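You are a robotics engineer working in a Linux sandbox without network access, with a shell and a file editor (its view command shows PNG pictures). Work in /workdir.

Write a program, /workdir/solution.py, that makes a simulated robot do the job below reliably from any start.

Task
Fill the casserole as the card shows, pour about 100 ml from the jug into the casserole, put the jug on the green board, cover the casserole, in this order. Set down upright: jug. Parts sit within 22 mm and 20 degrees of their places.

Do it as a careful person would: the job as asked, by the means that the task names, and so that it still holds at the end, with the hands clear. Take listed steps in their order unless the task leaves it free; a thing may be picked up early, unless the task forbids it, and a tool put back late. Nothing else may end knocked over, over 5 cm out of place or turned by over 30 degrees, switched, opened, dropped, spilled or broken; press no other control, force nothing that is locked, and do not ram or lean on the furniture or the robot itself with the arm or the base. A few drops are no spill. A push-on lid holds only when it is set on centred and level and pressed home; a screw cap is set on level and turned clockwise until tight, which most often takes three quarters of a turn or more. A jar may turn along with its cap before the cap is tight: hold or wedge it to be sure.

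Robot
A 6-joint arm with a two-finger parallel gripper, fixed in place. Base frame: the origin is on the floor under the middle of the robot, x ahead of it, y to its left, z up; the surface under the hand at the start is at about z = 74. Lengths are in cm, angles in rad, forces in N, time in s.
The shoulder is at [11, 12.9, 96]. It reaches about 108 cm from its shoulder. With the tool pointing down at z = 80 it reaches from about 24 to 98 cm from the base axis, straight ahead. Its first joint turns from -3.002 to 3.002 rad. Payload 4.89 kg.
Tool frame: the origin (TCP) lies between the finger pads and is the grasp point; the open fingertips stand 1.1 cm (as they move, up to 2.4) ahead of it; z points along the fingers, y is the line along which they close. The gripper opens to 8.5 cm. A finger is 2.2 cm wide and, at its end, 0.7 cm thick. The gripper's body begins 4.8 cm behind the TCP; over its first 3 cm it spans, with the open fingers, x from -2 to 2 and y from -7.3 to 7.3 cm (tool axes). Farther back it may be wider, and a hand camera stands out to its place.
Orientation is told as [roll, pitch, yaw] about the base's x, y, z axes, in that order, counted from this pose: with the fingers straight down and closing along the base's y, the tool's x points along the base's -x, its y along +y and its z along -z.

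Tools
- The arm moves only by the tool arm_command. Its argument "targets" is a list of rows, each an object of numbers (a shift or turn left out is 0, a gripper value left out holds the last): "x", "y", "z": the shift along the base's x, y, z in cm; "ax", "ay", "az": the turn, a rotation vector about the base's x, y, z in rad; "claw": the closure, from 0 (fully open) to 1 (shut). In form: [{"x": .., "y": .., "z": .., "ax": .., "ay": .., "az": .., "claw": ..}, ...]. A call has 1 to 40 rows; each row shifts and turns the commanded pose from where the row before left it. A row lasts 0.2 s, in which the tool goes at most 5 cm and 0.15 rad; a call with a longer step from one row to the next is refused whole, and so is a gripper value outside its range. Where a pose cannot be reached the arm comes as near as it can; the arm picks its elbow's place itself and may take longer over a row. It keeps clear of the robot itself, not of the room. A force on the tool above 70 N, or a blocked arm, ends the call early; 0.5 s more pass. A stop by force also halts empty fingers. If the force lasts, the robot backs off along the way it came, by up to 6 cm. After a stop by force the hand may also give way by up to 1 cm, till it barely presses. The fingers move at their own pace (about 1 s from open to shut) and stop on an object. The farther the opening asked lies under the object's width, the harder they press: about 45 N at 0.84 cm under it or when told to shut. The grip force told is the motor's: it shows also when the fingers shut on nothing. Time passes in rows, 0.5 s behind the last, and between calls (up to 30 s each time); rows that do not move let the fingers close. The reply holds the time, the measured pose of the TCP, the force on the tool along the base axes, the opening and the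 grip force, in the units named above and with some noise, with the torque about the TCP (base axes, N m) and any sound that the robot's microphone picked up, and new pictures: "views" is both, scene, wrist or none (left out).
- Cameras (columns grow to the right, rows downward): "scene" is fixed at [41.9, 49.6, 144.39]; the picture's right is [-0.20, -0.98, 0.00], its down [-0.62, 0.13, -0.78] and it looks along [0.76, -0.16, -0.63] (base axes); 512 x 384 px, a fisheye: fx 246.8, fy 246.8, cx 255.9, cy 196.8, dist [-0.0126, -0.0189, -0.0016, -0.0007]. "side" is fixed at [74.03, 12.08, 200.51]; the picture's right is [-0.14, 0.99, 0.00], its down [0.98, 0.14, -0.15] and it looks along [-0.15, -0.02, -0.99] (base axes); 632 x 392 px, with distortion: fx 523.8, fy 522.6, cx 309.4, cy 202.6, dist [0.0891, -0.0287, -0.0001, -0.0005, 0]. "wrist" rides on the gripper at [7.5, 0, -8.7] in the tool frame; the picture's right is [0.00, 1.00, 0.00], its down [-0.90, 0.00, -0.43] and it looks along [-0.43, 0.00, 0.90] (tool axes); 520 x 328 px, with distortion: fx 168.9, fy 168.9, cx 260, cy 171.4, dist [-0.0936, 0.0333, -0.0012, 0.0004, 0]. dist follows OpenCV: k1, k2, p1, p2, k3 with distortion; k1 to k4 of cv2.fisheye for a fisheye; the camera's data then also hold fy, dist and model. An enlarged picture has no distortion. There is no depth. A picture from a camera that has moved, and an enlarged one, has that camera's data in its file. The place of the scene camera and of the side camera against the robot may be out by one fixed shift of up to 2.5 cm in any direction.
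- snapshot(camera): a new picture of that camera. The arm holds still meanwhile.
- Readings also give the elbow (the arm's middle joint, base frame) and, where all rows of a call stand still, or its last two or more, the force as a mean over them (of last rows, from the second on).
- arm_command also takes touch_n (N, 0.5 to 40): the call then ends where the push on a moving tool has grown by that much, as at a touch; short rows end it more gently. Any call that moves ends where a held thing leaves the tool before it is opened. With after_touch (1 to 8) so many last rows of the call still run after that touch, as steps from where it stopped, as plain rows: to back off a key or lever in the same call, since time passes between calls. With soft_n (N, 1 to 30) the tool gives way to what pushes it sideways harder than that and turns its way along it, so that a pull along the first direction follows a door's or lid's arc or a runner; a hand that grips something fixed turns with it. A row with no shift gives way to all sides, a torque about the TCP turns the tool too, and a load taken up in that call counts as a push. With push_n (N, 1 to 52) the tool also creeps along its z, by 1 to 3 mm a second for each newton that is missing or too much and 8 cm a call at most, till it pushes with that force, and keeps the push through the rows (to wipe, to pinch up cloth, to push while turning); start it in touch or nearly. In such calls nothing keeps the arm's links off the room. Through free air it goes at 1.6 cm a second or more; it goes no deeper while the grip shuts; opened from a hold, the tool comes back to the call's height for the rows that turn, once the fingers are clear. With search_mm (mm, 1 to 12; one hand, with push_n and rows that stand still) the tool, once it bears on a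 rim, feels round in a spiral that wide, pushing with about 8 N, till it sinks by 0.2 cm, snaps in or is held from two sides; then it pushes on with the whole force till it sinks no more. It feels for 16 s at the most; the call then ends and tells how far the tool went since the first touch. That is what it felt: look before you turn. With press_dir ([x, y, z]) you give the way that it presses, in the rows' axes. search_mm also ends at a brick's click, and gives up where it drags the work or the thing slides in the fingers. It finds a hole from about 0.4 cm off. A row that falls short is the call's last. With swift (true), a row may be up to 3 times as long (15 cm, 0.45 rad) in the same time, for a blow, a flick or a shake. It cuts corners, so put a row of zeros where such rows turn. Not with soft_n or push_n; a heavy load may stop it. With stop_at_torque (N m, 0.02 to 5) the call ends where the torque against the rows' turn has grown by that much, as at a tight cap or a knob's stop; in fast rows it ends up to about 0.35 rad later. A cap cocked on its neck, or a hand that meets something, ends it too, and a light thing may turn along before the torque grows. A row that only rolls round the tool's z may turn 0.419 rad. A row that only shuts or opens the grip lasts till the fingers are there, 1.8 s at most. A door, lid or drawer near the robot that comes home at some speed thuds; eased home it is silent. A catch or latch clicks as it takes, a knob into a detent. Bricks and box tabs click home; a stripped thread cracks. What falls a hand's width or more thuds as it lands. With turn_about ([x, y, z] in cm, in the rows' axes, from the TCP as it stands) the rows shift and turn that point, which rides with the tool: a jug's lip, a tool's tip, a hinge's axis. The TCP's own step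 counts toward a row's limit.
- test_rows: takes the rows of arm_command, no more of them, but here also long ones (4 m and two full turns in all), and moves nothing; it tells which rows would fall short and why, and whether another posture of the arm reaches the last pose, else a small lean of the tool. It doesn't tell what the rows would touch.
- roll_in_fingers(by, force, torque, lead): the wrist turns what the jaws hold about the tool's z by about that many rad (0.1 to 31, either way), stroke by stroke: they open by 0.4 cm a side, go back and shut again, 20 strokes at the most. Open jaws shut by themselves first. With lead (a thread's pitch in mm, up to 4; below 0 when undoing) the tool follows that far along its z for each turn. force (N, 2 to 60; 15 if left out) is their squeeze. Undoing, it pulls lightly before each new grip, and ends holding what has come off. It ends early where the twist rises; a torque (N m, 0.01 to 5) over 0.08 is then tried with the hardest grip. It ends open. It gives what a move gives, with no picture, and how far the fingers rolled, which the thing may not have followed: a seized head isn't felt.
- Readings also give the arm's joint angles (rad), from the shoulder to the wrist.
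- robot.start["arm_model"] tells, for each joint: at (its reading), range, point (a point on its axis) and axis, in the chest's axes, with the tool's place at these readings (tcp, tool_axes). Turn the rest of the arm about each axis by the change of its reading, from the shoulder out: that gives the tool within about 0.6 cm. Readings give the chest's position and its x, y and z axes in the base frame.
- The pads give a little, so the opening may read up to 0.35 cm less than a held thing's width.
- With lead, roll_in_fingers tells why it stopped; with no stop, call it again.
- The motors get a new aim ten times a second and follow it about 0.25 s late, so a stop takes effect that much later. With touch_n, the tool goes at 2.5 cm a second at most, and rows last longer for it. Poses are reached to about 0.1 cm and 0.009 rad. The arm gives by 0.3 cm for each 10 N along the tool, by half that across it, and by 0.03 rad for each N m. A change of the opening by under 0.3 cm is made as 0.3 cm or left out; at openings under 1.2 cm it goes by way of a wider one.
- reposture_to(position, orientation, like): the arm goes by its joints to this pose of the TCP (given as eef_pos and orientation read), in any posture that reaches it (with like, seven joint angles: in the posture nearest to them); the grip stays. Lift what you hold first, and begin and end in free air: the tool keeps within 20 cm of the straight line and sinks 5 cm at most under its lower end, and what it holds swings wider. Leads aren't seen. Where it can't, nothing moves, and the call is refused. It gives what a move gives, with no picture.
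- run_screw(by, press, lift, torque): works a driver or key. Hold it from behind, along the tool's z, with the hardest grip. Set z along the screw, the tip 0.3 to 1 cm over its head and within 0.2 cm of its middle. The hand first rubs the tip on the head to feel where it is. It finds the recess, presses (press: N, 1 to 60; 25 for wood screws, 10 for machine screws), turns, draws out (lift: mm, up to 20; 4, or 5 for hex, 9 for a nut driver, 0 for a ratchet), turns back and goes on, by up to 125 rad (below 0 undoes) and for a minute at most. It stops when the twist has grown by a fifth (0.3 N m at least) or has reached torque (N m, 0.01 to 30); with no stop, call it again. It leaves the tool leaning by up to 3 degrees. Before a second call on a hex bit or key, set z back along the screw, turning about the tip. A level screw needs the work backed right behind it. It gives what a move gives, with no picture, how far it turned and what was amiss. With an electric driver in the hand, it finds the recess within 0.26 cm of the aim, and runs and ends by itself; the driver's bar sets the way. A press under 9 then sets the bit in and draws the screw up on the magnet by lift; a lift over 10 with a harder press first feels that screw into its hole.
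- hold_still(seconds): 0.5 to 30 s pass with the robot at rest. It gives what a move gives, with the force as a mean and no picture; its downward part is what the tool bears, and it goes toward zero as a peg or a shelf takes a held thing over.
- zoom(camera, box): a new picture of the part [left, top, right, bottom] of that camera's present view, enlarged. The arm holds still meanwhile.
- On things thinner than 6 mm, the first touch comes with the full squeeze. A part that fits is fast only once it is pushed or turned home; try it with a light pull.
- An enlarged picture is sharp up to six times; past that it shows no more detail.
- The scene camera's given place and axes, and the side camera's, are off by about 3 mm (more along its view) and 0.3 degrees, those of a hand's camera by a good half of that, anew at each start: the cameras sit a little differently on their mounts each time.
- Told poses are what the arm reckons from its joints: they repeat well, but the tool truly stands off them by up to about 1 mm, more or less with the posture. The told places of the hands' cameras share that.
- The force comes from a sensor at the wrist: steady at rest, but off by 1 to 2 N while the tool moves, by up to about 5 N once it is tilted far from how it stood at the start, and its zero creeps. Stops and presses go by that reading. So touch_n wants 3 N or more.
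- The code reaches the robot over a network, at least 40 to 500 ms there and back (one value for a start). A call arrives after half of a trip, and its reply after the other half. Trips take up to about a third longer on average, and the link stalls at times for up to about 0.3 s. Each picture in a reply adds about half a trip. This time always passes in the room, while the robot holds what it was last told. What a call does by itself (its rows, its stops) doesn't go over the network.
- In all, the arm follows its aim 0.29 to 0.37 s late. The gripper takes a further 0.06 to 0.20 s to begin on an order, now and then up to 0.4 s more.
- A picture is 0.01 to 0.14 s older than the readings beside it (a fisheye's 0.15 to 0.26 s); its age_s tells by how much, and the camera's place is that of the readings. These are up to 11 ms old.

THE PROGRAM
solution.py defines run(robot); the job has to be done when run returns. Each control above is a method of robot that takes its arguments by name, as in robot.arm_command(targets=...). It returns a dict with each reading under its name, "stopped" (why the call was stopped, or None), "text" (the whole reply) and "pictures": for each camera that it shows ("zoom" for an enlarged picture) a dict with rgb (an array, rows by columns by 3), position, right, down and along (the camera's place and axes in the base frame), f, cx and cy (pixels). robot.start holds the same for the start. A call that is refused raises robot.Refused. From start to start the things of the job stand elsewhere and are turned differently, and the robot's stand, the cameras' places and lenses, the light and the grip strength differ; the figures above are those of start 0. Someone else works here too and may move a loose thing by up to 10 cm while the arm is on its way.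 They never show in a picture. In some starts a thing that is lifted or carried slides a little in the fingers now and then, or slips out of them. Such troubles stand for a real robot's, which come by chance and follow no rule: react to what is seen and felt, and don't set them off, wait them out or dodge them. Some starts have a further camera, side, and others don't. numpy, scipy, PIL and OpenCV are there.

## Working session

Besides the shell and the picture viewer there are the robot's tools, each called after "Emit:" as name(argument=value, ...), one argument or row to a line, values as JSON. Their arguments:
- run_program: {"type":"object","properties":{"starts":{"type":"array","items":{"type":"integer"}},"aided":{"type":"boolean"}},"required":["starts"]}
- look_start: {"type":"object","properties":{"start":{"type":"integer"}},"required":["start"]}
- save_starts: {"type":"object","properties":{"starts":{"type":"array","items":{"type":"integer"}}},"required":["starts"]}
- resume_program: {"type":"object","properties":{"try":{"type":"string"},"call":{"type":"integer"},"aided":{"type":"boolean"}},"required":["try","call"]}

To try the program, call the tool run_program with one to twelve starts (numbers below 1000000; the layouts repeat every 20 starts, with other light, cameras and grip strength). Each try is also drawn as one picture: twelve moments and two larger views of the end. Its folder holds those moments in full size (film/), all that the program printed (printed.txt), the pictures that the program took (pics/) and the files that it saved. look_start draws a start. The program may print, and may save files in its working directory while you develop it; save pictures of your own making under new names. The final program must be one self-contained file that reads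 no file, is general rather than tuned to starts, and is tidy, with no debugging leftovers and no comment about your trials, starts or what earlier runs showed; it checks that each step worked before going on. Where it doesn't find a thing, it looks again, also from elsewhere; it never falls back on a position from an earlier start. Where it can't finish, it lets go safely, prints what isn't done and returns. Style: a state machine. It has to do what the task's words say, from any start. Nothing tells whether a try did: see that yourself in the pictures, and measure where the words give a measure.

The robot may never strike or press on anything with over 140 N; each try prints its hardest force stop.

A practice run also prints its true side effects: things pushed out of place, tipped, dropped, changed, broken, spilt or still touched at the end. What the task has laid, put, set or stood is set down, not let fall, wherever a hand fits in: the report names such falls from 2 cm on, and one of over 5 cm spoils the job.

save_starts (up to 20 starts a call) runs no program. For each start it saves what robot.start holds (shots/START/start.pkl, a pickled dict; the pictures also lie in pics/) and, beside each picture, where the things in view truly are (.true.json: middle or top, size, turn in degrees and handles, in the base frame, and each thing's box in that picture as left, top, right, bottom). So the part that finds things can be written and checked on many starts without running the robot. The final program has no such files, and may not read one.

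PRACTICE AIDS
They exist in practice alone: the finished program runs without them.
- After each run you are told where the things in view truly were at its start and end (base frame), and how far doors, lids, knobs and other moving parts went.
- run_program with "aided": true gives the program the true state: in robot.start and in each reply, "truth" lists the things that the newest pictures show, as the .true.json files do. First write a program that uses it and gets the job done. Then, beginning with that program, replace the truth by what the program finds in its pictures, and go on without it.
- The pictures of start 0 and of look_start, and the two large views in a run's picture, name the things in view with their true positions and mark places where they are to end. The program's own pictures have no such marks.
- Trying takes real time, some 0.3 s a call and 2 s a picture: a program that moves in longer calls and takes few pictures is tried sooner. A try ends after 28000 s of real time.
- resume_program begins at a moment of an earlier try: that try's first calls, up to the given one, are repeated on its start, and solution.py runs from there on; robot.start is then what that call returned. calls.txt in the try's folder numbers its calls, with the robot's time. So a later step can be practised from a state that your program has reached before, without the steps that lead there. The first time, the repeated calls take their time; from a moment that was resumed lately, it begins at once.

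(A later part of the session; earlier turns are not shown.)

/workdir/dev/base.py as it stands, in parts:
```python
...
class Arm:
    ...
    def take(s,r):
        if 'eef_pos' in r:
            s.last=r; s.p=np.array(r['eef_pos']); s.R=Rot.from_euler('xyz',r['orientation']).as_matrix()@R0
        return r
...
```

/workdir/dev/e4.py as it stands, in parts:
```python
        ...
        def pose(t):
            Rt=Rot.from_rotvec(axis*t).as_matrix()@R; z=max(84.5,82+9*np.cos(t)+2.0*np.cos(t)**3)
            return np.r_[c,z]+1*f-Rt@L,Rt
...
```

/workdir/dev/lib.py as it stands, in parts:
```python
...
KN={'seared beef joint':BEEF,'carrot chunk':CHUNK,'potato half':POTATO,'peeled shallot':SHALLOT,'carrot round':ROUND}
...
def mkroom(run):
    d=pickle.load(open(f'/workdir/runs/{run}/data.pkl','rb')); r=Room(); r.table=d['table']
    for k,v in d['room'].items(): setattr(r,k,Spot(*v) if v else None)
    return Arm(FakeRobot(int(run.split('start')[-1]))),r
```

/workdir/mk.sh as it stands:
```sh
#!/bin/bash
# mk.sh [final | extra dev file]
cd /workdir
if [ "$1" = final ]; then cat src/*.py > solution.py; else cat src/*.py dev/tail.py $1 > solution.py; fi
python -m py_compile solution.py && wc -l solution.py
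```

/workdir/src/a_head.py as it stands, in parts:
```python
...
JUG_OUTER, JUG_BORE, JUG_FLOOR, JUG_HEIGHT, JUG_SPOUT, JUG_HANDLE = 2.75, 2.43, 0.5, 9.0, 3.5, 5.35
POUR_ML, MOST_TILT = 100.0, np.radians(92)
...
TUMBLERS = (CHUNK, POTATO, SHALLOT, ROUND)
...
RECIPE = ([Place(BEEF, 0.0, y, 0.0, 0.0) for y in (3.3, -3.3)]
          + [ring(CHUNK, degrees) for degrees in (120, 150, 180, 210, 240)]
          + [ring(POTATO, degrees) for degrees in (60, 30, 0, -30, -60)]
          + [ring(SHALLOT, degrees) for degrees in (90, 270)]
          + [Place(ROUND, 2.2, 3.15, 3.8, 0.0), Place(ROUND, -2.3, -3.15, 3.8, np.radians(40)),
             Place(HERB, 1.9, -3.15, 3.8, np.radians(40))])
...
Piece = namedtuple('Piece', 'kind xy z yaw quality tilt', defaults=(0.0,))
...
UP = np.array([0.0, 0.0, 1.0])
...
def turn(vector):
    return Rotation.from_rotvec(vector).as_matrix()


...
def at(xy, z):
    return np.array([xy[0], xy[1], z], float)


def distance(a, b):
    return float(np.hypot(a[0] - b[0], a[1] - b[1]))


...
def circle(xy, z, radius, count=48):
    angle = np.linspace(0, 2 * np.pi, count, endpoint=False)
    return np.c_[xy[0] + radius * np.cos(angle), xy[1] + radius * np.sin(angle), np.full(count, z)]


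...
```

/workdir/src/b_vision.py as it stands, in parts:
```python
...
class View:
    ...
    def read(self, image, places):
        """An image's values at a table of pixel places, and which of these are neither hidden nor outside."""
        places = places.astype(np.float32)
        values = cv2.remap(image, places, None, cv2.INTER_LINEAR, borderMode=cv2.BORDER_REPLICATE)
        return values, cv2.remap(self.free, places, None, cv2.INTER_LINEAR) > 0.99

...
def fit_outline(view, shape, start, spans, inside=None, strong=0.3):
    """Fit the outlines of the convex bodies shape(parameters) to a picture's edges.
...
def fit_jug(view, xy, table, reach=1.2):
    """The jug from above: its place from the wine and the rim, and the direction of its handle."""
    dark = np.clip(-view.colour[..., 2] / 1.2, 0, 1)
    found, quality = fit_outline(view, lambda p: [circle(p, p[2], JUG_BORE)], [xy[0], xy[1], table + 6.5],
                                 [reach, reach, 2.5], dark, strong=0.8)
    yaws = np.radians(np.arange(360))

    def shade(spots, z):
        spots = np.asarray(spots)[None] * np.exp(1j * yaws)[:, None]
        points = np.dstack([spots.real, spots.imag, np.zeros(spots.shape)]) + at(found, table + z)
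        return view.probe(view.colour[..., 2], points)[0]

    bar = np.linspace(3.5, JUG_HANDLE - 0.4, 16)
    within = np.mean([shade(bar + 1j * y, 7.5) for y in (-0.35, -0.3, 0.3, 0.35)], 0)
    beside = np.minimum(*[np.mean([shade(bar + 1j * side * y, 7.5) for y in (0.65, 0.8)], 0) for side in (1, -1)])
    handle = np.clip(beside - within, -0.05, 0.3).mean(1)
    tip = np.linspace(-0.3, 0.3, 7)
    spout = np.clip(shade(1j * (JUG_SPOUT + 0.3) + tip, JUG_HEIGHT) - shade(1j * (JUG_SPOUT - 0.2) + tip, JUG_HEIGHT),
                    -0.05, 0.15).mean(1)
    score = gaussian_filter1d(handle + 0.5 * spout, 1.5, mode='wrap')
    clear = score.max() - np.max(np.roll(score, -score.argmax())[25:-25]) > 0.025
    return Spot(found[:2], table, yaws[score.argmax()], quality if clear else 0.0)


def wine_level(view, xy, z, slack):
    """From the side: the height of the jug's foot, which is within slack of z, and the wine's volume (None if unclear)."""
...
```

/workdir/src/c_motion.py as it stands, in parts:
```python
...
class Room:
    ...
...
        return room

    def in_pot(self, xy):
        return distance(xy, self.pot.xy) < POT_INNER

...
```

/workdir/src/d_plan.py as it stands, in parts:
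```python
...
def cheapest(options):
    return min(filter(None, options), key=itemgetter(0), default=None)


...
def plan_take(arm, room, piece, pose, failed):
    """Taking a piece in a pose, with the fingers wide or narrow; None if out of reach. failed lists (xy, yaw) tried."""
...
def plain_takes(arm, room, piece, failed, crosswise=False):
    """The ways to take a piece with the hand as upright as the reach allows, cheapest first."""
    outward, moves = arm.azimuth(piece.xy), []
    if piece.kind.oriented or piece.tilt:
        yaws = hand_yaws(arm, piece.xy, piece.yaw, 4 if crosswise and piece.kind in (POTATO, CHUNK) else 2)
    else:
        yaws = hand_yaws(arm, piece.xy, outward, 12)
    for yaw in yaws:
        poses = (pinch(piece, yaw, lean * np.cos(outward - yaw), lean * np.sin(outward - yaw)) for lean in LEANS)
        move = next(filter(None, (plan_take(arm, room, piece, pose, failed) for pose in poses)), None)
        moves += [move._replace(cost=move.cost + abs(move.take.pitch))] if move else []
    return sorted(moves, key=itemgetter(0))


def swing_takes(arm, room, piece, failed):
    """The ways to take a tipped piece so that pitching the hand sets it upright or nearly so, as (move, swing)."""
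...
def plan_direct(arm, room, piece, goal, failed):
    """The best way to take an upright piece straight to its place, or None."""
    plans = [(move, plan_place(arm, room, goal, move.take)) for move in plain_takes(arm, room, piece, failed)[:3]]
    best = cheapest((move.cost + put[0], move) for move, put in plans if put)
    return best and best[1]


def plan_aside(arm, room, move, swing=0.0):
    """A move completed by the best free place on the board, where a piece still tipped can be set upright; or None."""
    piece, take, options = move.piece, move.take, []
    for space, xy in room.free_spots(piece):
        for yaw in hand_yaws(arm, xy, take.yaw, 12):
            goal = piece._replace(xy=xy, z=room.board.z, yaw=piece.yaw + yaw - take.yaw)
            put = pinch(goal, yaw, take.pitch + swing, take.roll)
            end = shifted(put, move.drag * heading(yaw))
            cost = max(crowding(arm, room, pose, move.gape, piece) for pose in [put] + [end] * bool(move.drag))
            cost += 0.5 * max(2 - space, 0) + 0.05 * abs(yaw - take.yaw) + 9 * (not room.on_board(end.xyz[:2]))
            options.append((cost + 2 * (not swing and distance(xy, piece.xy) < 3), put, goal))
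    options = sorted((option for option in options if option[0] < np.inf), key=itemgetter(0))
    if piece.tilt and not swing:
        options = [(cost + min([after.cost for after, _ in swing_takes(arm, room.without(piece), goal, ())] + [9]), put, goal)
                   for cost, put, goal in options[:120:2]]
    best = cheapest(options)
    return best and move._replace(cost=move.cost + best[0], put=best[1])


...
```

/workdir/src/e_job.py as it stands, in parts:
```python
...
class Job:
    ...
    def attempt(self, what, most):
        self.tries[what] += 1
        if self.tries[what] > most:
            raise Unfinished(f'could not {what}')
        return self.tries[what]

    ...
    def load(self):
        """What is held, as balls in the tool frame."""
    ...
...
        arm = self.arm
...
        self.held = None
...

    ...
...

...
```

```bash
        """Views of the table from high over the casserole, shifted to its right and towards the card."""
        pot = self.room.pot
        for right, ahead in shifts:
            self.look_from(pot.xy + (turn(pot.yaw * UP) @ [right, ahead, 0])[:2], 50, 8)
            yield self.arm.overview()

    def keep_hold(self):
        if not self.arm.holds():
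            raise Disturbed('what was held has left the fingers')

    # ------------------------------------------------------------ finding the way about

    def find_casserole(self):
        arm, room = self.arm, self.room
        self.attempt('find the casserole', 6)
        here = Pose(at(arm.pose.xyz, max(arm.pose.xyz[2], room.table + 34)), arm.pose.yaw)
        poses = [here] + [here._replace(yaw=arm.azimuth(here.xyz) + side, pitch=0.3) for side in (0.9, 0, -0.9)]
        poses += [Pose(at(arm.base + 52 * heading(yaw), room.table + 44), yaw, 0.2) for yaw in (-0.3, -0.9, 0.2)]
        for pose in filter(self.clear, poses):
            self.travel(pose)
            for xy in spot_pot(arm.overview(), room.table):
                pot = fit_pot(arm.look(circle(xy, room.table + 6, 20)), xy, room.table, 2.5, 1.0)
                if pot.quality > 0.7 and self.measure_casserole(pot.xy):
                    return self.decide if self.surveyed else self.find_card
        return self.find_casserole

    def measure_casserole(self, xy):
        """Take the casserole's place and turn from above. Tells whether it was there."""
        arm, room = self.arm, self.room
        for aside in (0, 0.6):
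            self.look_from(xy, 40, 8, yaw=arm.azimuth(xy) + aside)
            view = arm.look(circle(xy, room.table + 4, 24))
            pot = fit_pot(view, xy, room.table, 2.5, 0.0 if self.surveyed else 2.0)
            if pot.quality > 0.7 and pot.yaw is not None:
                right = (room.card.yaw if room.card else arm.azimuth(pot.xy)) - np.pi / 2
                room.pot = pot._replace(yaw=right + wrap(pot.yaw - right, np.pi))
                arm.grey = table_grey(view, pot, arm.grey)
                return True
        return False

    def find_card(self):
        room = self.room
        for back, aside in ((10, 0), (16, 0.3), (6, -0.3)):
            self.look_from(room.pot.xy, 40, back, 0.3, room.pot.yaw + np.pi / 2 + aside)
            card = find_card(self.arm.overview(), room.pot)
            if card and card.quality > 0.6:
                room.card = card
                return self.feel_floor
        return self.find_casserole

    def feel_floor(self):
        """Take the table's height from a touch on the floor of the empty casserole."""
        arm, room = self.arm, self.room
        expected = Pose(at(room.pot.xy, room.pot.z + POT_FLOOR + fingertip(2.0)), arm.pose.yaw)
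        self.travel(self.aloft(expected), 2.0)
        if not self.casserole_in_place():
            return self.find_casserole
        arm.move(shifted(expected, 2.0 * UP), step=3.5)
        touched = arm.feel(shifted(expected, -2 * UP))
        table = arm.pose.xyz[2] - fingertip(arm.width) - POT_FLOOR
        if not touched or abs(table - room.pot.z) > 1.8:
            raise Disturbed('the floor of the casserole is not where it was seen')
        room.table, room.pot = table, room.pot._replace(z=table)
        return self.calibrate

    def calibrate(self):
        """Take the camera's offset on its mount from two views of the rim, with the hand turned either way."""
        arm, room = self.arm, self.room
        rows, seen = [], []
        for aside in (-1.5, 1.5):
            self.look_from(room.pot.xy, 32, 0, yaw=arm.azimuth(room.pot.xy) + aside)
            pot = fit_pot(arm.look(circle(room.pot.xy, room.table + POT_HEIGHT, 16)), room.pot.xy, room.table, 1.2, 1.0)
            if pot.quality < 0.7:
                return self.find_casserole
            rows.append(np.c_[np.eye(3)[:, :2], arm.axes])
            seen.append(at(pot.xy, pot.z - room.table))
        solved = np.linalg.lstsq(np.vstack(rows), np.concatenate(seen), rcond=None)[0]
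        arm.trim -= np.clip(solved[2:], -0.6, 0.6)
        room.pot, self.surveyed = room.pot._replace(xy=solved[:2]), True
        return self.decide

    def casserole_in_place(self):
        pot = track_pot(self.arm.overview(), self.room.pot)
        return bool(pot) and distance(pot.xy, self.room.pot.xy) < 1.0

    def survey_board(self):
        """Take the board's place from above. Gives the view."""
        arm, room = self.arm, self.room
        searched = (find_board(view, room.table) for view in self.lookouts((0, 0), (25, -8), (45, -15), (-20, -10)))
        for board in itertools.chain([room.board], searched):
            for back in (10, 4):
                if board:
                    self.look_from(board.xy, 42, back, -0.05)
                    view = arm.look(circle(board.xy, room.table + 2, 25))
                    board = find_board(view, room.table)
                if board and board.quality > 0.8:
                    room.board = board
                    return view
        raise Unfinished('could not find the board')

    # ------------------------------------------------------------ keeping track of the pieces

    def note_pieces(self, view, xy, half, kinds=KINDS, most=None):
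        """Renew the list of loose pieces for a round part of the room; those that are new there may have tipped over."""
        room, inside = self.room, self.room.in_pot(xy)
        goals = [room.goal(place) for place in room.filled]
        known = [piece for piece in room.loose
                 if distance(piece.xy, xy) < half and room.in_pot(piece.xy) == inside and piece.kind in kinds]
        seen = [piece for piece in find_pieces(view, xy, half, room.ground, kinds)
                if room.in_pot(piece.xy) == inside and not room.on_card(piece.xy)
                and all(distance(piece.xy, goal.xy) > 2 for goal in goals if goal.kind in alike(piece.kind))]
        room.loose = [piece for piece in room.loose if not any(piece is old for old in known)]
        for piece in seen[:most]:
            old = next((old for old in known if old.kind in alike(piece.kind) and distance(old.xy, piece.xy) < 0.7), None)
            if self.move and piece.kind in TUMBLERS:
                piece = old or piece._replace(tilt=None)
            room.loose.append(piece)

    def lacking(self):
        """The kinds of which fewer are known to lie about than are still needed."""
        spare = Counter(piece.kind.colour for piece in self.room.loose)
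        spare.subtract(place.kind.colour for place in self.missing())
        return [kind for kind in KINDS if spare[kind.colour] < 0]

    def count_pieces(self):
        """Look for the pieces on the board and, while some are lacking, in the casserole."""
        room = self.room
        self.note_pieces(self.survey_board(), room.board.xy, 26)
        if self.lacking() and self.move:
            self.look_into_casserole()
        self.counted = True
        return self.decide

    def search_piece(self):
        """Look for the next piece again, each time from somewhere else, and farther afield."""
        arm, room, place = self.arm, self.room, self.missing()[0]
        tries, kinds = self.attempt(f'find {name_of(place)}', 12), alike(place.kind)
        if tries % 6 == 1:
            self.look_from(room.board.xy, 32, 6, -0.05, arm.azimuth(room.board.xy) + (0.7 if tries > 6 else -0.7))
            self.note_pieces(arm.look(circle(room.board.xy, room.table + 2, 24)), room.board.xy, 26, kinds)
            room.loose = [piece._replace(tilt=None) if piece.kind in kinds and piece.kind is not place.kind else piece
                          for piece in room.loose]
        elif tries % 6 == 2:
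            self.look_into_casserole()
        else:
            view = next(self.lookouts([(-22, -10), None, None, (22, -18), (62, -10), (0, -25)][tries % 6]))
            self.note_pieces(view, view.eye[:2] + 8 * heading(arm.pose.yaw)[:2], 30, kinds, most=3)
        return self.decide

    def examine_piece(self):
        """Find out from three sides how a piece lies that may have tipped over."""
        arm, room = self.arm, self.room
        self.attempt('tell how the pieces lie', 60)
        piece = next(piece for piece in room.loose if piece.tilt is None)
        inside = room.in_pot(piece.xy)
        middle, radius = (0.6 * room.pot.xy + 0.4 * piece.xy, 11) if inside else (piece.xy, 20)
        yaw, views = arm.azimuth(middle), []
        for sides in ([1.2, 0.8, 0.3], [], [-1.2, -0.8, -0.3]):
            places = [middle - radius * heading(yaw + side)[:2] for side in sides]
            places += [middle - back * heading(yaw)[:2] for back in (0, 6, 12, 18)]
            poses = [arm.overhead(xy, room.table + 24, yaw=yaw) for xy in places]
            self.travel(next(filter(self.clear, poses), poses[-1]), arm.opening)
            views.append(arm.look(circle(piece.xy, piece.z + 1.4, 4.5)))
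        room.loose = [other for other in room.without(piece).loose if distance(other.xy, piece.xy) > 1.5]
        seen = fit_tumbled(views, piece)
        if seen and all(distance(seen.xy, other.xy) > 1.5 for other in room.loose if other.tilt is not None):
            place = next((place for place in RECIPE if room.fills(seen, place)), None)
            if not place:
                room.loose.append(seen)
            elif place not in room.filled:
                room.filled.append(place)
        return self.decide

    def in_place(self, view, place):
        goal = self.room.goal(place)
        seen = find_pieces(view, goal.xy, 3, lambda kind, xy: goal.z, [place.kind])
        return any(distance(piece.xy, goal.xy) < IN_PLACE for piece in seen)

    def look_into_casserole(self):
        """Strike off the places that are not filled as they should be, and note the pieces that lie astray."""
        arm, room = self.arm, self.room
        topped = any(place.rise for place in room.filled)
        doubted = [place for place in room.filled if place.kind is not BEEF or not topped]
        for back, aside in ((6, 0.7), (6, -0.7), (1, 0)):
            self.look_from(room.pot.xy, 31, back, -0.15, arm.azimuth(room.pot.xy) + aside)
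            view = arm.look(circle(room.pot.xy, room.table + 6, 15))
            pot = track_pot(view, room.pot)
            if not pot or distance(pot.xy, room.pot.xy) > 1.0:
                self.measure_casserole((pot or room.pot).xy)
                raise Disturbed('the casserole has moved')
            doubted = [place for place in doubted if not self.in_place(view, place)]
            if not doubted and not self.lacking():
                return
        room.filled = [place for place in room.filled if place not in doubted]
        room.loose = [piece for piece in room.loose if not room.in_pot(piece.xy)]
        self.note_pieces(view, room.pot.xy, POT_INNER, self.lacking())
        room.loose += [room.goal(place)._replace(tilt=None) for place in doubted if place.kind in TUMBLERS]

    # ------------------------------------------------------------ filling

    def choose_piece(self):
        """Pick the next move: a stray in the casserole first, else the farthest piece that suits the next place."""
        arm, room, place = self.arm, self.room, self.missing()[0]
        wanted = ([piece for piece in room.loose if room.in_pot(piece.xy)]
                  or [piece for piece in room.loose if piece.kind is place.kind])
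        moves = [plan_direct(arm, room, piece, room.goal(place), self.failed)
                 for piece in wanted if piece.kind is place.kind and not piece.tilt]
        moves = [move for move in moves if move]
        easy = [move for move in moves if move.cost < 1.5 + abs(move.take.pitch) + 3 * abs(move.take.roll)]
        best = cheapest((move.cost - 0.05 * distance(move.piece.xy, arm.base) - 2 * move.piece.quality, move) for move in easy)
        move = best[1] if best else cheapest(moves + [plan_detour(arm, room, piece, self.failed) for piece in wanted])
        if not move:
            room.loose = [piece for piece in room.loose if not any(piece is other for other in wanted)]
            return self.search_piece
        self.move = move
        return self.take_piece

    def sight_piece(self, piece):
        """The piece of that colour which is seen nearest to where a piece was, or None."""
        view = self.arm.look(circle(piece.xy, piece.z + 1, piece.kind.half[0] + 5))
        seen = find_pieces(view, piece.xy, 3, lambda kind, xy: piece.z, alike(piece.kind))
        return min(seen, key=lambda other: distance(other.xy, piece.xy), default=None)

    def take_piece(self):
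        arm, room, place, move = self.arm, self.room, self.missing()[0], self.move
        self.attempt(f'take {name_of(place)}', 14)
        piece, kind = move.piece, move.piece.kind
        self.travel(self.aloft(move.take), move.gape)
        room.loose = room.without(piece).loose
        if not piece.tilt:
            seen = self.sight_piece(piece)
            if not seen or distance(seen.xy, piece.xy) > 1.2:
                raise Disturbed(f'the {kind.name} is no longer where it was')
            piece = piece._replace(xy=seen.xy, yaw=seen.yaw)
            if move.put:
                move = move._replace(take=shifted(move.take, at(piece.xy - move.piece.xy, 0)))
            else:
                move = plan_direct(arm, room, piece, room.goal(place), self.failed) or move
        self.move, self.taken = move._replace(piece=piece), move.take
        self.failed.append((piece.xy, move.take.yaw))
        arm.move(self.aloft(move.take), shifted(move.take, (height(kind) + 0.7) * UP), step=3.5, width=move.gape)
        if arm.feel(move.take, step=0.5, force=4) and arm.pose.xyz[2] > move.take.xyz[2] + 0.4:
            raise Disturbed(f'the fingers met something over the {kind.name}')
        if kind not in TUMBLERS:
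            seen = self.sight_piece(piece)
            if seen and distance(seen.xy, piece.xy) > 1.2:
                raise Disturbed(f'the {kind.name} has shifted between the fingers')
        arm.grip(girth(piece, move.take.yaw) - kind.squeeze)
        for _ in range(3):
            if arm.squeeze < 5:
                arm.grip(arm.asked - 0.32)
        if not arm.holds():
            raise Disturbed(f'the fingers closed on no {kind.name}')
        self.held = kind
        self.failed.pop()
        arm.move(self.aloft(move.take), step=3)
        self.keep_hold()
        return self.decide

    def lower_piece(self, put):
        """Lower what is held until it touches down. Tells how much too high that was."""
        arm = self.arm
        arm.move(shifted(put, (height(self.held) + 0.7) * UP), step=3.5)
        for _ in range(2):
            arm.feel(shifted(put, -1.0 * UP), step=0.28)
            self.keep_hold()
            if arm.pose.xyz[2] < put.xyz[2] + 0.5:
                break
        return arm.pose.xyz[2] - put.xyz[2]

    def release_piece(self):
        arm = self.arm
        arm.grip(max(arm.width + 0.7, 2 * self.held.half[1] + RELEASE))
        self.held = None
        arm.move(self.aloft(arm.pose), step=3.5)

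    def place_piece(self):
        arm, room, place = self.arm, self.room, self.missing()[0]
        self.attempt(f'place {name_of(place)}', 10)
        plan = plan_place(arm, room, room.goal(place), self.taken)
        if not plan:
            raise Unfinished(f'the place of {name_of(place)} is out of reach')
        put = plan[1]
        self.travel(self.aloft(put))
        self.keep_hold()
        if not self.casserole_in_place():
            return self.find_casserole
        if self.lower_piece(put) > 1.7:
            self.move = plan_aside(arm, room, self.move) or self.move._replace(put=self.taken)
            self.counted = False
            if place.kind in TUMBLERS:
                room.loose.append(room.goal(place)._replace(tilt=None))
            raise Disturbed(f'something is in the way of {name_of(place)}')
        self.release_piece()
        room.filled.append(place)
        return self.check_piece

    def set_aside(self):
        """Put the piece down on the board, and roll it there if the swing of the hand has not set it upright."""
        arm, room, move = self.arm, self.room, self.move
        self.attempt('set the pieces aside', 40)
        self.travel(self.aloft(move.put))
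        self.keep_hold()
        self.lower_piece(move.put)
        if move.drag:
            pressed = shifted(arm.pose, -0.45 * UP)
            arm.move(pressed, shifted(pressed, move.drag * heading(pressed.yaw)), step=0.3)
        xy = arm.pose.xyz[:2] + arm.axes[:2, 2] * (fingertip(arm.width) - 0.8)
        self.release_piece()
        room.loose.append(move.piece._replace(xy=xy, z=room.ground(move.piece.kind, xy),
                                              yaw=move.piece.yaw + move.put.yaw - move.take.yaw,
                                              tilt=None if move.piece.kind in TUMBLERS else 0.0))
        if move.piece.tilt:
            self.counted = False
            room.loose.pop()
        return self.decide

    def check_piece(self):
        room = self.room
        view = self.arm.look(circle(room.pot.xy, room.table + 2, 12))
        if not self.in_place(view, room.filled[-1]):
            self.look_into_casserole()
        return self.decide

    def inspect_filling(self):
        self.attempt('get the filling right', 5)
        self.room.loose = []
        self.look_into_casserole()
        if not self.missing():
            self.survey_board()
            self.inspected = True
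        return self.decide

    # ------------------------------------------------------------ pouring

    def search_jug_and_lid(self):
        arm, room = self.arm, self.room
        for view in self.lookouts((-15, -8), (0, -18), (-30, -12), (25, -12)):
            for xy in spot_lid(view, room.table):
                lid = room.lid or fit_lid(arm.look(circle(xy, room.table + 2, 17)), xy, room.table)
                room.lid = lid if lid.quality > 0.7 else None
            taken = [(room.pot.xy, POT_OUTER + 2)] + ([(room.lid.xy, LID_OUTER + 2)] if room.lid else [])
            for xy in spot_jug(view, room.table, taken):
                jug = room.jug or fit_wine(arm.look(circle(xy, room.table + 4, 10)), xy, room.table)
                room.jug = jug if jug.quality > 0.6 and not room.on_card(jug.xy) else None
            if room.jug and room.lid:
                break
        return self.decide

    def measure_jug(self, aside=0.0):
        """Take the jug's place and the direction of its handle from above. Tells whether it was there."""
        arm, room = self.arm, self.room
        xy, z = room.jug.xy, room.ground(BEEF, room.jug.xy)
        self.look_from(xy, 27, 0, -0.2, arm.azimuth(xy) + aside)
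        view = arm.look(circle(xy, z + 8, 8))
        jug = fit_jug(view, fit_jug(view, xy, z, 2.5).xy, z)
        room.jug = jug if jug.quality > 0.6 else None
        return bool(room.jug)

    def take_jug(self):
        arm, room = self.arm, self.room
        tries = self.attempt('find and take the jug', 14)
        if not room.jug or not self.measure_jug(0.5 * (tries % 3 - 1) * (tries > 2)):
            return self.search_jug_and_lid
        jug = room.jug
        take = plan_jug_grasp(arm, room, jug.xy, jug.z, [jug.yaw + np.pi], np.radians([45, 37, 29, 20]))
        if not take:
            raise Unfinished('there is no room to take the jug')
        self.travel(self.aloft(backed_off(take, 9)))
        for length in (9, 6, 3, 0):
            pose = backed_off(take, length)
            if length == 9:
                arm.move(pose, step=2.5)
            elif arm.feel(pose, step=0.5) and np.linalg.norm(arm.pose.xyz - pose.xyz) > 0.5:
                self.leave_jug()
                raise Disturbed('the fingers met something on the way to the jug')
            view = arm.look(np.vstack([circle(jug.xy, jug.z + rise, 5) for rise in (-1, JUG_HEIGHT + 1)]))
            seen = fit_wine(view, jug.xy, jug.z)
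            if seen.quality < 0.45 or distance(seen.xy, jug.xy) > 1:
                self.leave_jug()
                raise Disturbed('the jug is no longer where it was')
            self.note_level(wine_level(view, jug.xy, jug.z, 0.5)[1])
        arm.grip(2 * JUG_OUTER - 1.2)
        if not arm.holds() or abs(arm.width - 2 * JUG_OUTER) > 0.5:
            self.leave_jug()
            raise Disturbed('the fingers did not close on the jug')
        self.held, self.taken, self.sag, room.jug = 'jug', take, 0.0, None
        arm.move(self.aloft(take), step=3, gently=True)
        self.keep_hold()
        return self.decide

    def leave_jug(self):
        self.arm.grip(self.arm.opening)
        self.held = None
        self.arm.move(backed_off(self.arm.pose, 9), step=2)

    def note_level(self, ml):
        self.levels += [] if ml is None else [ml]

    def read_held_jug(self):
        """Take the wine's level and how far the jug has slid."""
        arm = self.arm
        foot = arm.pose.xyz[2] - JUG_GRIP
        view = arm.look(np.vstack([circle(arm.pose.xyz, foot + rise, 4) for rise in (-3, JUG_HEIGHT)]))
        seen, ml = wine_level(view, arm.pose.xyz[:2], foot - self.sag, 1.8)
        self.sag = foot - seen
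        self.note_level(ml)

    def gauge_wine(self):
        """From well above the casserole: see that it is still there and how much wine is left to pour."""
        arm, room = self.arm, self.room
        tries = self.attempt('pour the wine', 12)
        upright = plan_pour(arm, room, self.taken, self.sag)
        if not upright:
            raise Unfinished('there is no room to pour')
        back = (10 + 3 * (tries % 3)) * heading(upright.yaw)
        self.travel(upright._replace(xyz=at(room.pot.xy, room.table + POT_HEIGHT + 19) - back))
        self.keep_hold()
        self.read_held_jug()
        pot = track_pot(arm.overview(), room.pot)
        if not pot or distance(pot.xy, room.pot.xy) > 1.5:
            room.pot = pot or room.pot
            return self.gauge_wine
        if len(self.levels) < 3 and (len(self.levels) < 2 or np.ptp(self.levels) > 7):
            return self.gauge_wine
        self.first_ml = self.first_ml or np.median(self.levels)
        self.poured = self.first_ml - np.median(self.levels) > POUR_ML - 6 or self.tilt >= MOST_TILT
        return self.put_jug if self.poured else self.pour

    def pour(self):
        """Tilt the jug as far as leaves the right amount in it, and bring it back."""
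        arm, room = self.arm, self.room
        upright = plan_pour(arm, room, self.taken, self.sag)
        left, aim = np.median(self.levels), max(self.first_ml - POUR_ML, 0)
        lag = left - jug_holds(self.tilt) if self.tilt else 5.0
        start, most = max(tilt_for(left) - 0.12, 0), tilt_for(aim - lag)

        def tilts(first, last, step):
            count = int(abs(last - first) / step) + 2
            return [pouring(room, upright, self.sag, tilt) for tilt in np.linspace(first, last, count)]

        self.travel(pouring(room, upright, self.sag, 0))
        stopped = arm.follow(tilts(0, start, 0.06) + tilts(start, most, 0.018), rest=6)
        self.tilt, self.levels = (upright.pitch - arm.pose.pitch, []) if stopped else (most, [aim])
        stopped = arm.follow(tilts(self.tilt, 0, 0.08), rest=3) or stopped
        if stopped:
            raise Disturbed(f'the pour was cut short ({stopped})')
        self.keep_hold()
        return self.gauge_wine

    def put_jug(self):
        arm, room = self.arm, self.room
        self.attempt('put the jug on the board', 6)
        put = plan_jug_grasp(arm, room, room.board.xy, room.board.z, np.radians(np.arange(0, 360, 15)), [self.taken.pitch])
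        if not put:
            raise Unfinished('there is no room to put the jug on the board')
        lookouts = [shifted(put, 20 * UP - back * heading(put.yaw)) for back in (18, 14, 10, 5)]
        self.travel(next(filter(self.clear, lookouts), self.aloft(put)))
        self.keep_hold()
        board = track_board(arm.overview(), room.board)
        if board and distance(board.xy, room.board.xy) > 1.5:
            room.board = board
            return self.put_jug
        self.travel(self.aloft(put))
        self.read_held_jug()
        arm.move(shifted(put, (max(self.sag, 0) + 1.5) * UP), step=3, gently=True)
        if not arm.feel(shifted(put, -1.5 * UP)):
            raise Disturbed('the jug did not touch down')
        room.jug = Spot(room.board.xy, room.board.z, put.yaw + np.pi, 1.0)
        self.leave_jug()
        return self.check_jug

    def check_jug(self):
        """The jug is to stand upright in the middle of the board."""
        arm, room = self.arm, self.room
        xy, z = room.jug.xy, room.jug.z
        jug = fit_wine(arm.look(np.vstack([circle(xy, z + rise, 5) for rise in (-1, JUG_HEIGHT + 1)])), xy, z)
        self.survey_board()
        self.jug_put = jug.quality > 0.45 and distance(jug.xy, room.board.xy) < 1.8
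        return self.decide

    # ------------------------------------------------------------ covering

    def take_lid(self):
        arm, room = self.arm, self.room
        self.attempt('find and take the lid', 12)
        if not room.lid:
            return self.search_jug_and_lid
        self.look_from(room.lid.xy, room.lid.z - room.table + 29, 4)
        lid = fit_lid(arm.look(circle(room.lid.xy, room.lid.z + 2, 16)), room.lid.xy, room.lid.z)
        room.lid = lid if lid.quality > 0.7 else None
        if not room.lid:
            return self.search_jug_and_lid
        takes = (knob_pose(lid, arm.azimuth(lid.xy), lean) for lean in LEANS + (0.75,))
        take = next((take for take in takes if arm.reaches(take, shifted(take, 13 * UP))), None)
        if not take:
            raise Unfinished('the lid is out of reach')
        arm.move(shifted(take, 6 * UP), width=2 * KNOB_RADIUS + 2.5)
        for rise in (2.5, 0):
            seen = fit_lid(arm.overview(), lid.xy, lid.z)
            if seen.quality < 0.5 or distance(seen.xy, lid.xy) > 0.7:
                raise Disturbed('the lid is no longer where it was')
            if arm.feel(shifted(take, rise * UP), step=0.4) and arm.pose.xyz[2] > take.xyz[2] + rise + 0.5:
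                raise Disturbed('the fingers met something over the knob')
        seen = fit_lid(arm.overview(), lid.xy, lid.z)
        arm.grip(2 * KNOB_RADIUS - 1.2)
        if not arm.holds() or abs(arm.width - 2 * KNOB_RADIUS) > 0.7:
            raise Disturbed('the fingers did not close on the knob')
        self.held, self.taken, room.lid = 'lid', take, None
        arm.move(self.aloft(take), step=3, gently=True)
        self.keep_hold()
        return self.cover

    def cover(self):
        arm, room = self.arm, self.room
        tries = self.attempt('put the lid on', 8)
        seat = Spot(room.pot.xy, room.table + POT_HEIGHT - LID_SKIRT, 0.0, 1.0)
        put = knob_pose(seat, arm.azimuth(seat.xy), self.taken.pitch)
        self.travel(shifted(put, (7 + 2 * tries) * UP))
        self.keep_hold()
        pot = track_pot(arm.overview(), room.pot)
        if not pot or distance(pot.xy, room.pot.xy) > 1.0:
            room.pot = pot or room.pot
            return self.cover
        arm.move(shifted(put, 2.5 * UP), step=2.5, gently=True)
        arm.feel(shifted(put, -1.5 * UP), force=5)
        if arm.pose.xyz[2] > put.xyz[2] + 0.25:
            arm.press(10, search_mm=9)
        arm.grip(2 * KNOB_RADIUS + 2.5)
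        self.held, room.lid = None, seat
        arm.move(shifted(put, 6 * UP), step=2.5)
        return self.check_lid

    def check_lid(self):
        arm, room = self.arm, self.room
        self.look_from(room.pot.xy, 40, 8)
        lid = fit_lid(arm.look(circle(room.pot.xy, room.lid.z, 19)), room.lid.xy, room.lid.z)
        self.covered = lid.quality > 0.7 and distance(lid.xy, room.pot.xy) < 0.7
        return self.decide

    def finish(self):
        print(f'Done: filled, {self.first_ml - np.median(self.levels):.0f} ml poured, the jug on the board, the lid on.')

    # ------------------------------------------------------------ when things go wrong

    def recover(self):
        arm, room = self.arm, self.room
        self.attempt('go on after so many upsets', 50)
        if self.held and not arm.holds():
            below = Spot(arm.pose.xyz[:2], room.table, 0.0, 0.0)
            if self.held == 'jug':
                room.jug = below
            elif self.held == 'lid':
                room.lid = below._replace(z=room.table + (POT_HEIGHT - LID_SKIRT) * room.in_pot(below.xy))
            self.held = None
        if not self.held:
            arm.grip(arm.width + 0.8)
            self.counted = False
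        arm.move(self.aloft(arm.pose), step=2.5)
        return self.decide

    def give_up(self, reason):
        """Put back what is held, take the hand clear and tell what is not done."""
        arm = self.arm
        steps = {'filling the casserole': self.inspected, 'pouring the wine': self.poured,
                 'putting the jug on the board': self.jug_put, 'covering the casserole': self.covered}
        print(f'Stopped: {reason}. Not done: {", ".join(step for step, done in steps.items() if not done)}.')
        try:
            if self.held and arm.holds():
                self.travel(shifted(self.taken, 4 * UP))
                arm.feel(shifted(self.taken, -1.0 * UP), step=0.3)
            arm.grip(arm.width + 1.5)
            self.held = None
            arm.move(self.aloft(backed_off(arm.pose, 6)), step=2.5)
        except (Disturbed, self.arm.robot.Refused) as upset:
            print(f'The hand may not be clear: {upset}.')


def run(robot):
    job = Job(robot)
    state = job.decide
    try:
        while state:
            try:
                state = state()
            except Disturbed as upset:
                print(f'Trying again: {upset}.')
                state = job.recover
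    except (Unfinished, robot.Refused) as reason:
        job.give_up(reason)
E
mv src/d_job.py src/d_plan.py
python - <<'E'
def rep(path, *pairs):
    s=open(path).read()
    for a,b in pairs:
        assert s.count(a)==1,(s.count(a),a)
        s=s.replace(a,b)
    open(path,'w').write(s)
rep('/workdir/src/a_head.py',("import itertools\n","import copy\nimport itertools\n"))
rep('/workdir/src/c_motion.py',("""    def in_pot(self, xy):""",'''    def fills(self, piece, place):
        goal = self.goal(place)
        straight = not piece.kind.oriented or abs(wrap(piece.yaw - goal.yaw, np.pi)) < 0.3
        return (piece.kind is place.kind and not piece.tilt and straight
                and np.linalg.norm(at(piece.xy - goal.xy, piece.z - goal.z)) < IN_PLACE + 0.2)

    def without(self, piece):
        """The room as it would be with a loose piece gone."""
        room = copy.copy(self)
        room.loose = [other for other in self.loose if other is not piece]
        return room

    def in_pot(self, xy):'''))
s=open('/workdir/src/b_vision.py').read()
s=s.replace("""[copy[hull[side]] * (1 - part) + copy[after[side]] * part for copy in (points, *others)]""","""[each[hull[side]] * (1 - part) + each[after[side]] * part for each in (points, *others)]""").replace("[((copy - places) * normals).sum(1) * 100 * shrink for copy in moved]","[((each - places) * normals).sum(1) * 100 * shrink for each in moved]")
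open('/workdir/src/b_vision.py','w').write(s)
rep('/workdir/dev/tail.py',("track_pot').split()","track_pot track_board fit_tumbled plan_detour').split()"),
("""return '%s%s z%.2f y%.0f q%.2f' % (x.kind.name, np.array(x.xy), x.z, np.degrees(x.yaw), x.quality)""",
"""return '%s%s z%.2f y%.0f q%.2f%s' % (x.kind.name, np.array(x.xy), x.z, np.degrees(x.yaw), x.quality, ' T%.0f' % np.degrees(x.tilt) if x.tilt else '')"""),
("('find_pieces', '<listcomp>', 'track_pot') or name == 'find_pieces'","('find_pieces', '<listcomp>', 'track_pot') or name in ('find_pieces', 'plan_detour')"),
("table=r.table)","table=r.table, trim=job.arm.trim)"),
("    _LOG.append(dict(pic=p,","    _LOG.append(dict(pic=dict(p, position=p['position'] + self.axes @ self.trim),"))
E
./mk.sh; python -m pyflakes solution.py 2>/dev/null | head; awk 'length>125{print FILENAME": "FNR": "length}' src/*.py
```

```text
1849 solution.py
src/d_plan.py: 112: 126
src/e_job.py: 305: 127
```

```bash
cd /workdir && cat > dev/rep.py <<'E'
def rep(path, *pairs):
    s=open(path).read()
    for a,b in pairs:
        assert s.count(a)==1,(s.count(a),a)
        s=s.replace(a,b)
    open(path,'w').write(s)
E
python - <<'E'
exec(open('dev/rep.py').read())
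s=open('src/e_job.py').read()
a=s.index("        xy = arm.pose.xyz[:2] + arm.axes[:2, 2]"); b=s.index("    def check_piece")
rep('src/e_job.py',(s[a:b],"""        self.release_piece()
        self.counted = False
        return self.decide

"""),
("        arm, room, move = self.arm, self.room, self.move\n        self.attempt('set the","        arm, move = self.arm, self.move\n        self.attempt('set the"),
("        if not piece.tilt:\n            seen = self.sight_piece","        if not piece.tilt and not (kind in TUMBLERS and room.in_pot(piece.xy)):\n            seen = self.sight_piece"),
("self.note_level(wine_level(view, jug.xy, jug.z, 0.5)[1])","self.levels.append(wine_level(view, jug.xy, jug.z, 0.5)[1])"),
("""    def note_level(self, ml):
        self.levels += [] if ml is None else [ml]
""",'''    def left_ml(self):
        return np.median([ml for ml in self.levels if ml is not None])
'''),
("self.note_level(ml)","self.levels.append(ml)"),
("""        if len(self.levels) < 3 and (len(self.levels) < 2 or np.ptp(self.levels) > 7):
            return self.gauge_wine
        self.first_ml = self.first_ml or np.median(self.levels)
        self.poured = self.first_ml - np.median(self.levels) > POUR_ML - 6 or self.tilt >= MOST_TILT
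""","""        clear = [ml for ml in self.levels if ml is not None]
        if not clear or len(self.levels) < 4 and (len(clear) < 2 or np.ptp(clear) > 7):
            return self.gauge_wine
        self.first_ml = self.first_ml or self.left_ml()
        self.poured = self.first_ml - self.left_ml() > POUR_ML - 6 or self.tilt >= MOST_TILT
"""),
("left, aim = np.median(self.levels), max","left, aim = self.left_ml(), max"),
("self.first_ml - np.median(self.levels):.0f","self.first_ml - self.left_ml():.0f"),
("""        best = cheapest((move.cost - 0.05 * distance(move.piece.xy, arm.base) - 2 * move.piece.quality, move) for move in easy)
""","""        best = cheapest((move.cost - 0.05 * distance(move.piece.xy, arm.base) - 2 * move.piece.quality, move)
                        for move in easy)
"""),
)
rep('src/d_plan.py',("""        options = [(cost + min([after.cost for after, _ in swing_takes(arm, room.without(piece), goal, ())] + [9]), put, goal)
                   for cost, put, goal in options[:120:2]]
""","""        rest = room.without(piece)
        options = [(cost + min([after.cost for after, _ in swing_takes(arm, rest, goal, ())], default=9), put)
                   for cost, put, goal in options[:120:2]]
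"""))
rep('src/b_vision.py',("""    found, quality = fit_outline(view, lambda p: [circle(p, p[2], JUG_BORE)], [xy[0], xy[1], table + 6.5],
                                 [reach, reach, 2.5], dark, strong=0.8)
""","""    fits = [fit_outline(view, lambda p: [circle(p, p[2], JUG_BORE)], [xy[0], xy[1], table + level], [reach, reach, 2.5],
                        dark, strong=0.8) for level in (6.5, 2.5)]
    found, quality = max(fits, key=itemgetter(1))
"""))
E
./mk.sh; cat > dev/t21.py <<'E'
exec(open('dev/lib.py').read())
def true_pieces(n):
    T={}
    for g in glob.glob(f'shots/{n%20}/pics/*.true.json'):
        j=json.load(open(g))
        for t in (j if isinstance(j,list) else j['things']): T[(t['name'],tuple(t['centre']))]=t
    return [Piece(KN[t['name']],np.array(t['centre'][:2]),74.8,np.radians(t['yaw']),1.) for t in T.values() if t['name'] in KN]
if __name__=='__main__':
  for run in ['013_start0','009_start1','009_start2','009_start3']+[f'010_start{k}' for k in range(4,12)]:
    arm,room=mkroom(run); room.jug=room.lid=None; room.loose=true_pieces(int(run.split('start')[-1])); t0=time.time(); out=[]
    for p in room.loose:
        pl=next(q for q in RECIPE if q.kind is p.kind); m=plan_direct(arm,room,p,room.goal(pl),[])
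        out.append((m.cost,m.take.pitch,m.take.roll) if m else (99,0,0))
    ahead=max(((at(p.xy-room.card.xy,0))@turn(room.card.yaw*UP))[0] for p in room.loose)
    o=np.array(out); print(run,'ahead %.1f'%ahead,'cost',np.sort(o[:,0])[-4:],'pitch',o[:,1].min().round(2),o[:,1].max().round(2),'roll',np.abs(o[:,2]).max().round(2),'%.1fs'%(time.time()-t0))
E
python dev/t21.py
```

```text
1847 solution.py
013_start0 ahead 4.2 cost [0.14 0.18 0.19 0.22] pitch 0.0 0.14 roll 0.0 1.2s
009_start1 ahead -24.7 cost [0.12 0.13 0.15 0.24] pitch 0.0 0.0 roll 0.0 1.1s
009_start2 ahead -0.9 cost [0.2  0.22 0.3  0.8 ] pitch 0.0 0.2 roll 0.14 1.3s
009_start3 ahead -13.6 cost [0.14 0.17 0.24 0.25] pitch 0.0 0.0 roll 0.0 1.3s
010_start4 ahead -16.7 cost [0.14 0.15 0.18 0.22] pitch 0.0 0.0 roll 0.0 1.2s
010_start5 ahead 10.2 cost [0.14 0.2  0.25 0.68] pitch 0.0 0.14 roll 0.14 1.1s
010_start6 ahead -18.4 cost [0.12 0.15 0.16 0.29] pitch 0.0 0.0 roll 0.0 1.2s
010_start7 ahead -7.5 cost [0.13 0.15 0.21 0.21] pitch 0.0 0.0 roll 0.0 1.1s
010_start8 ahead -16.8 cost [0.14 0.16 0.22 0.23] pitch 0.0 0.0 roll 0.0 1.1s
010_start9 ahead -17.5 cost [0.13 0.15 0.25 0.28] pitch 0.0 0.0 roll 0.0 1.2s
010_start10 ahead 3.5 cost [0.13 0.17 0.2  0.22] pitch 0.0 0.0 roll 0.0 1.1s
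010_start11 ahead -18.3 cost [0.14 0.16 0.21 0.23] pitch 0.0 0.0 roll 0.0 1.0s
```

```bash
cd /workdir && python - <<'E'
exec(open('dev/rep.py').read())
rep('src/d_plan.py',("""        move = next(filter(None, (plan_take(arm, room, piece, pose, failed) for pose in poses)), None)
        moves += [move._replace(cost=move.cost + abs(move.take.pitch))] if move else []
    return sorted(moves, key=itemgetter(0))
""","""        reached = itertools.islice(filter(None, (plan_take(arm, room, piece, pose, failed) for pose in poses)), 3)
        moves.append(cheapest(move._replace(cost=move.cost + 2 * abs(move.take.pitch)) for move in reached))
    return sorted(filter(None, moves), key=itemgetter(0))
"""))
rep('src/e_job.py',("move.cost < 1.5 + abs(move.take.pitch) + 3 * abs(move.take.roll)","move.cost < 1.3 + 2 * abs(move.take.pitch) + 3 * abs(move.take.roll)"))
E
./mk.sh; python dev/t21.py | tail -7 | head -2
```

```text
1847 solution.py
010_start5 ahead 10.2 cost [0.16 0.2  0.25 0.82] pitch 0.0 0.14 roll 0.14 2.1s
010_start6 ahead -18.4 cost [0.12 0.15 0.16 0.29] pitch 0.0 0.0 roll 0.0 2.3s
```

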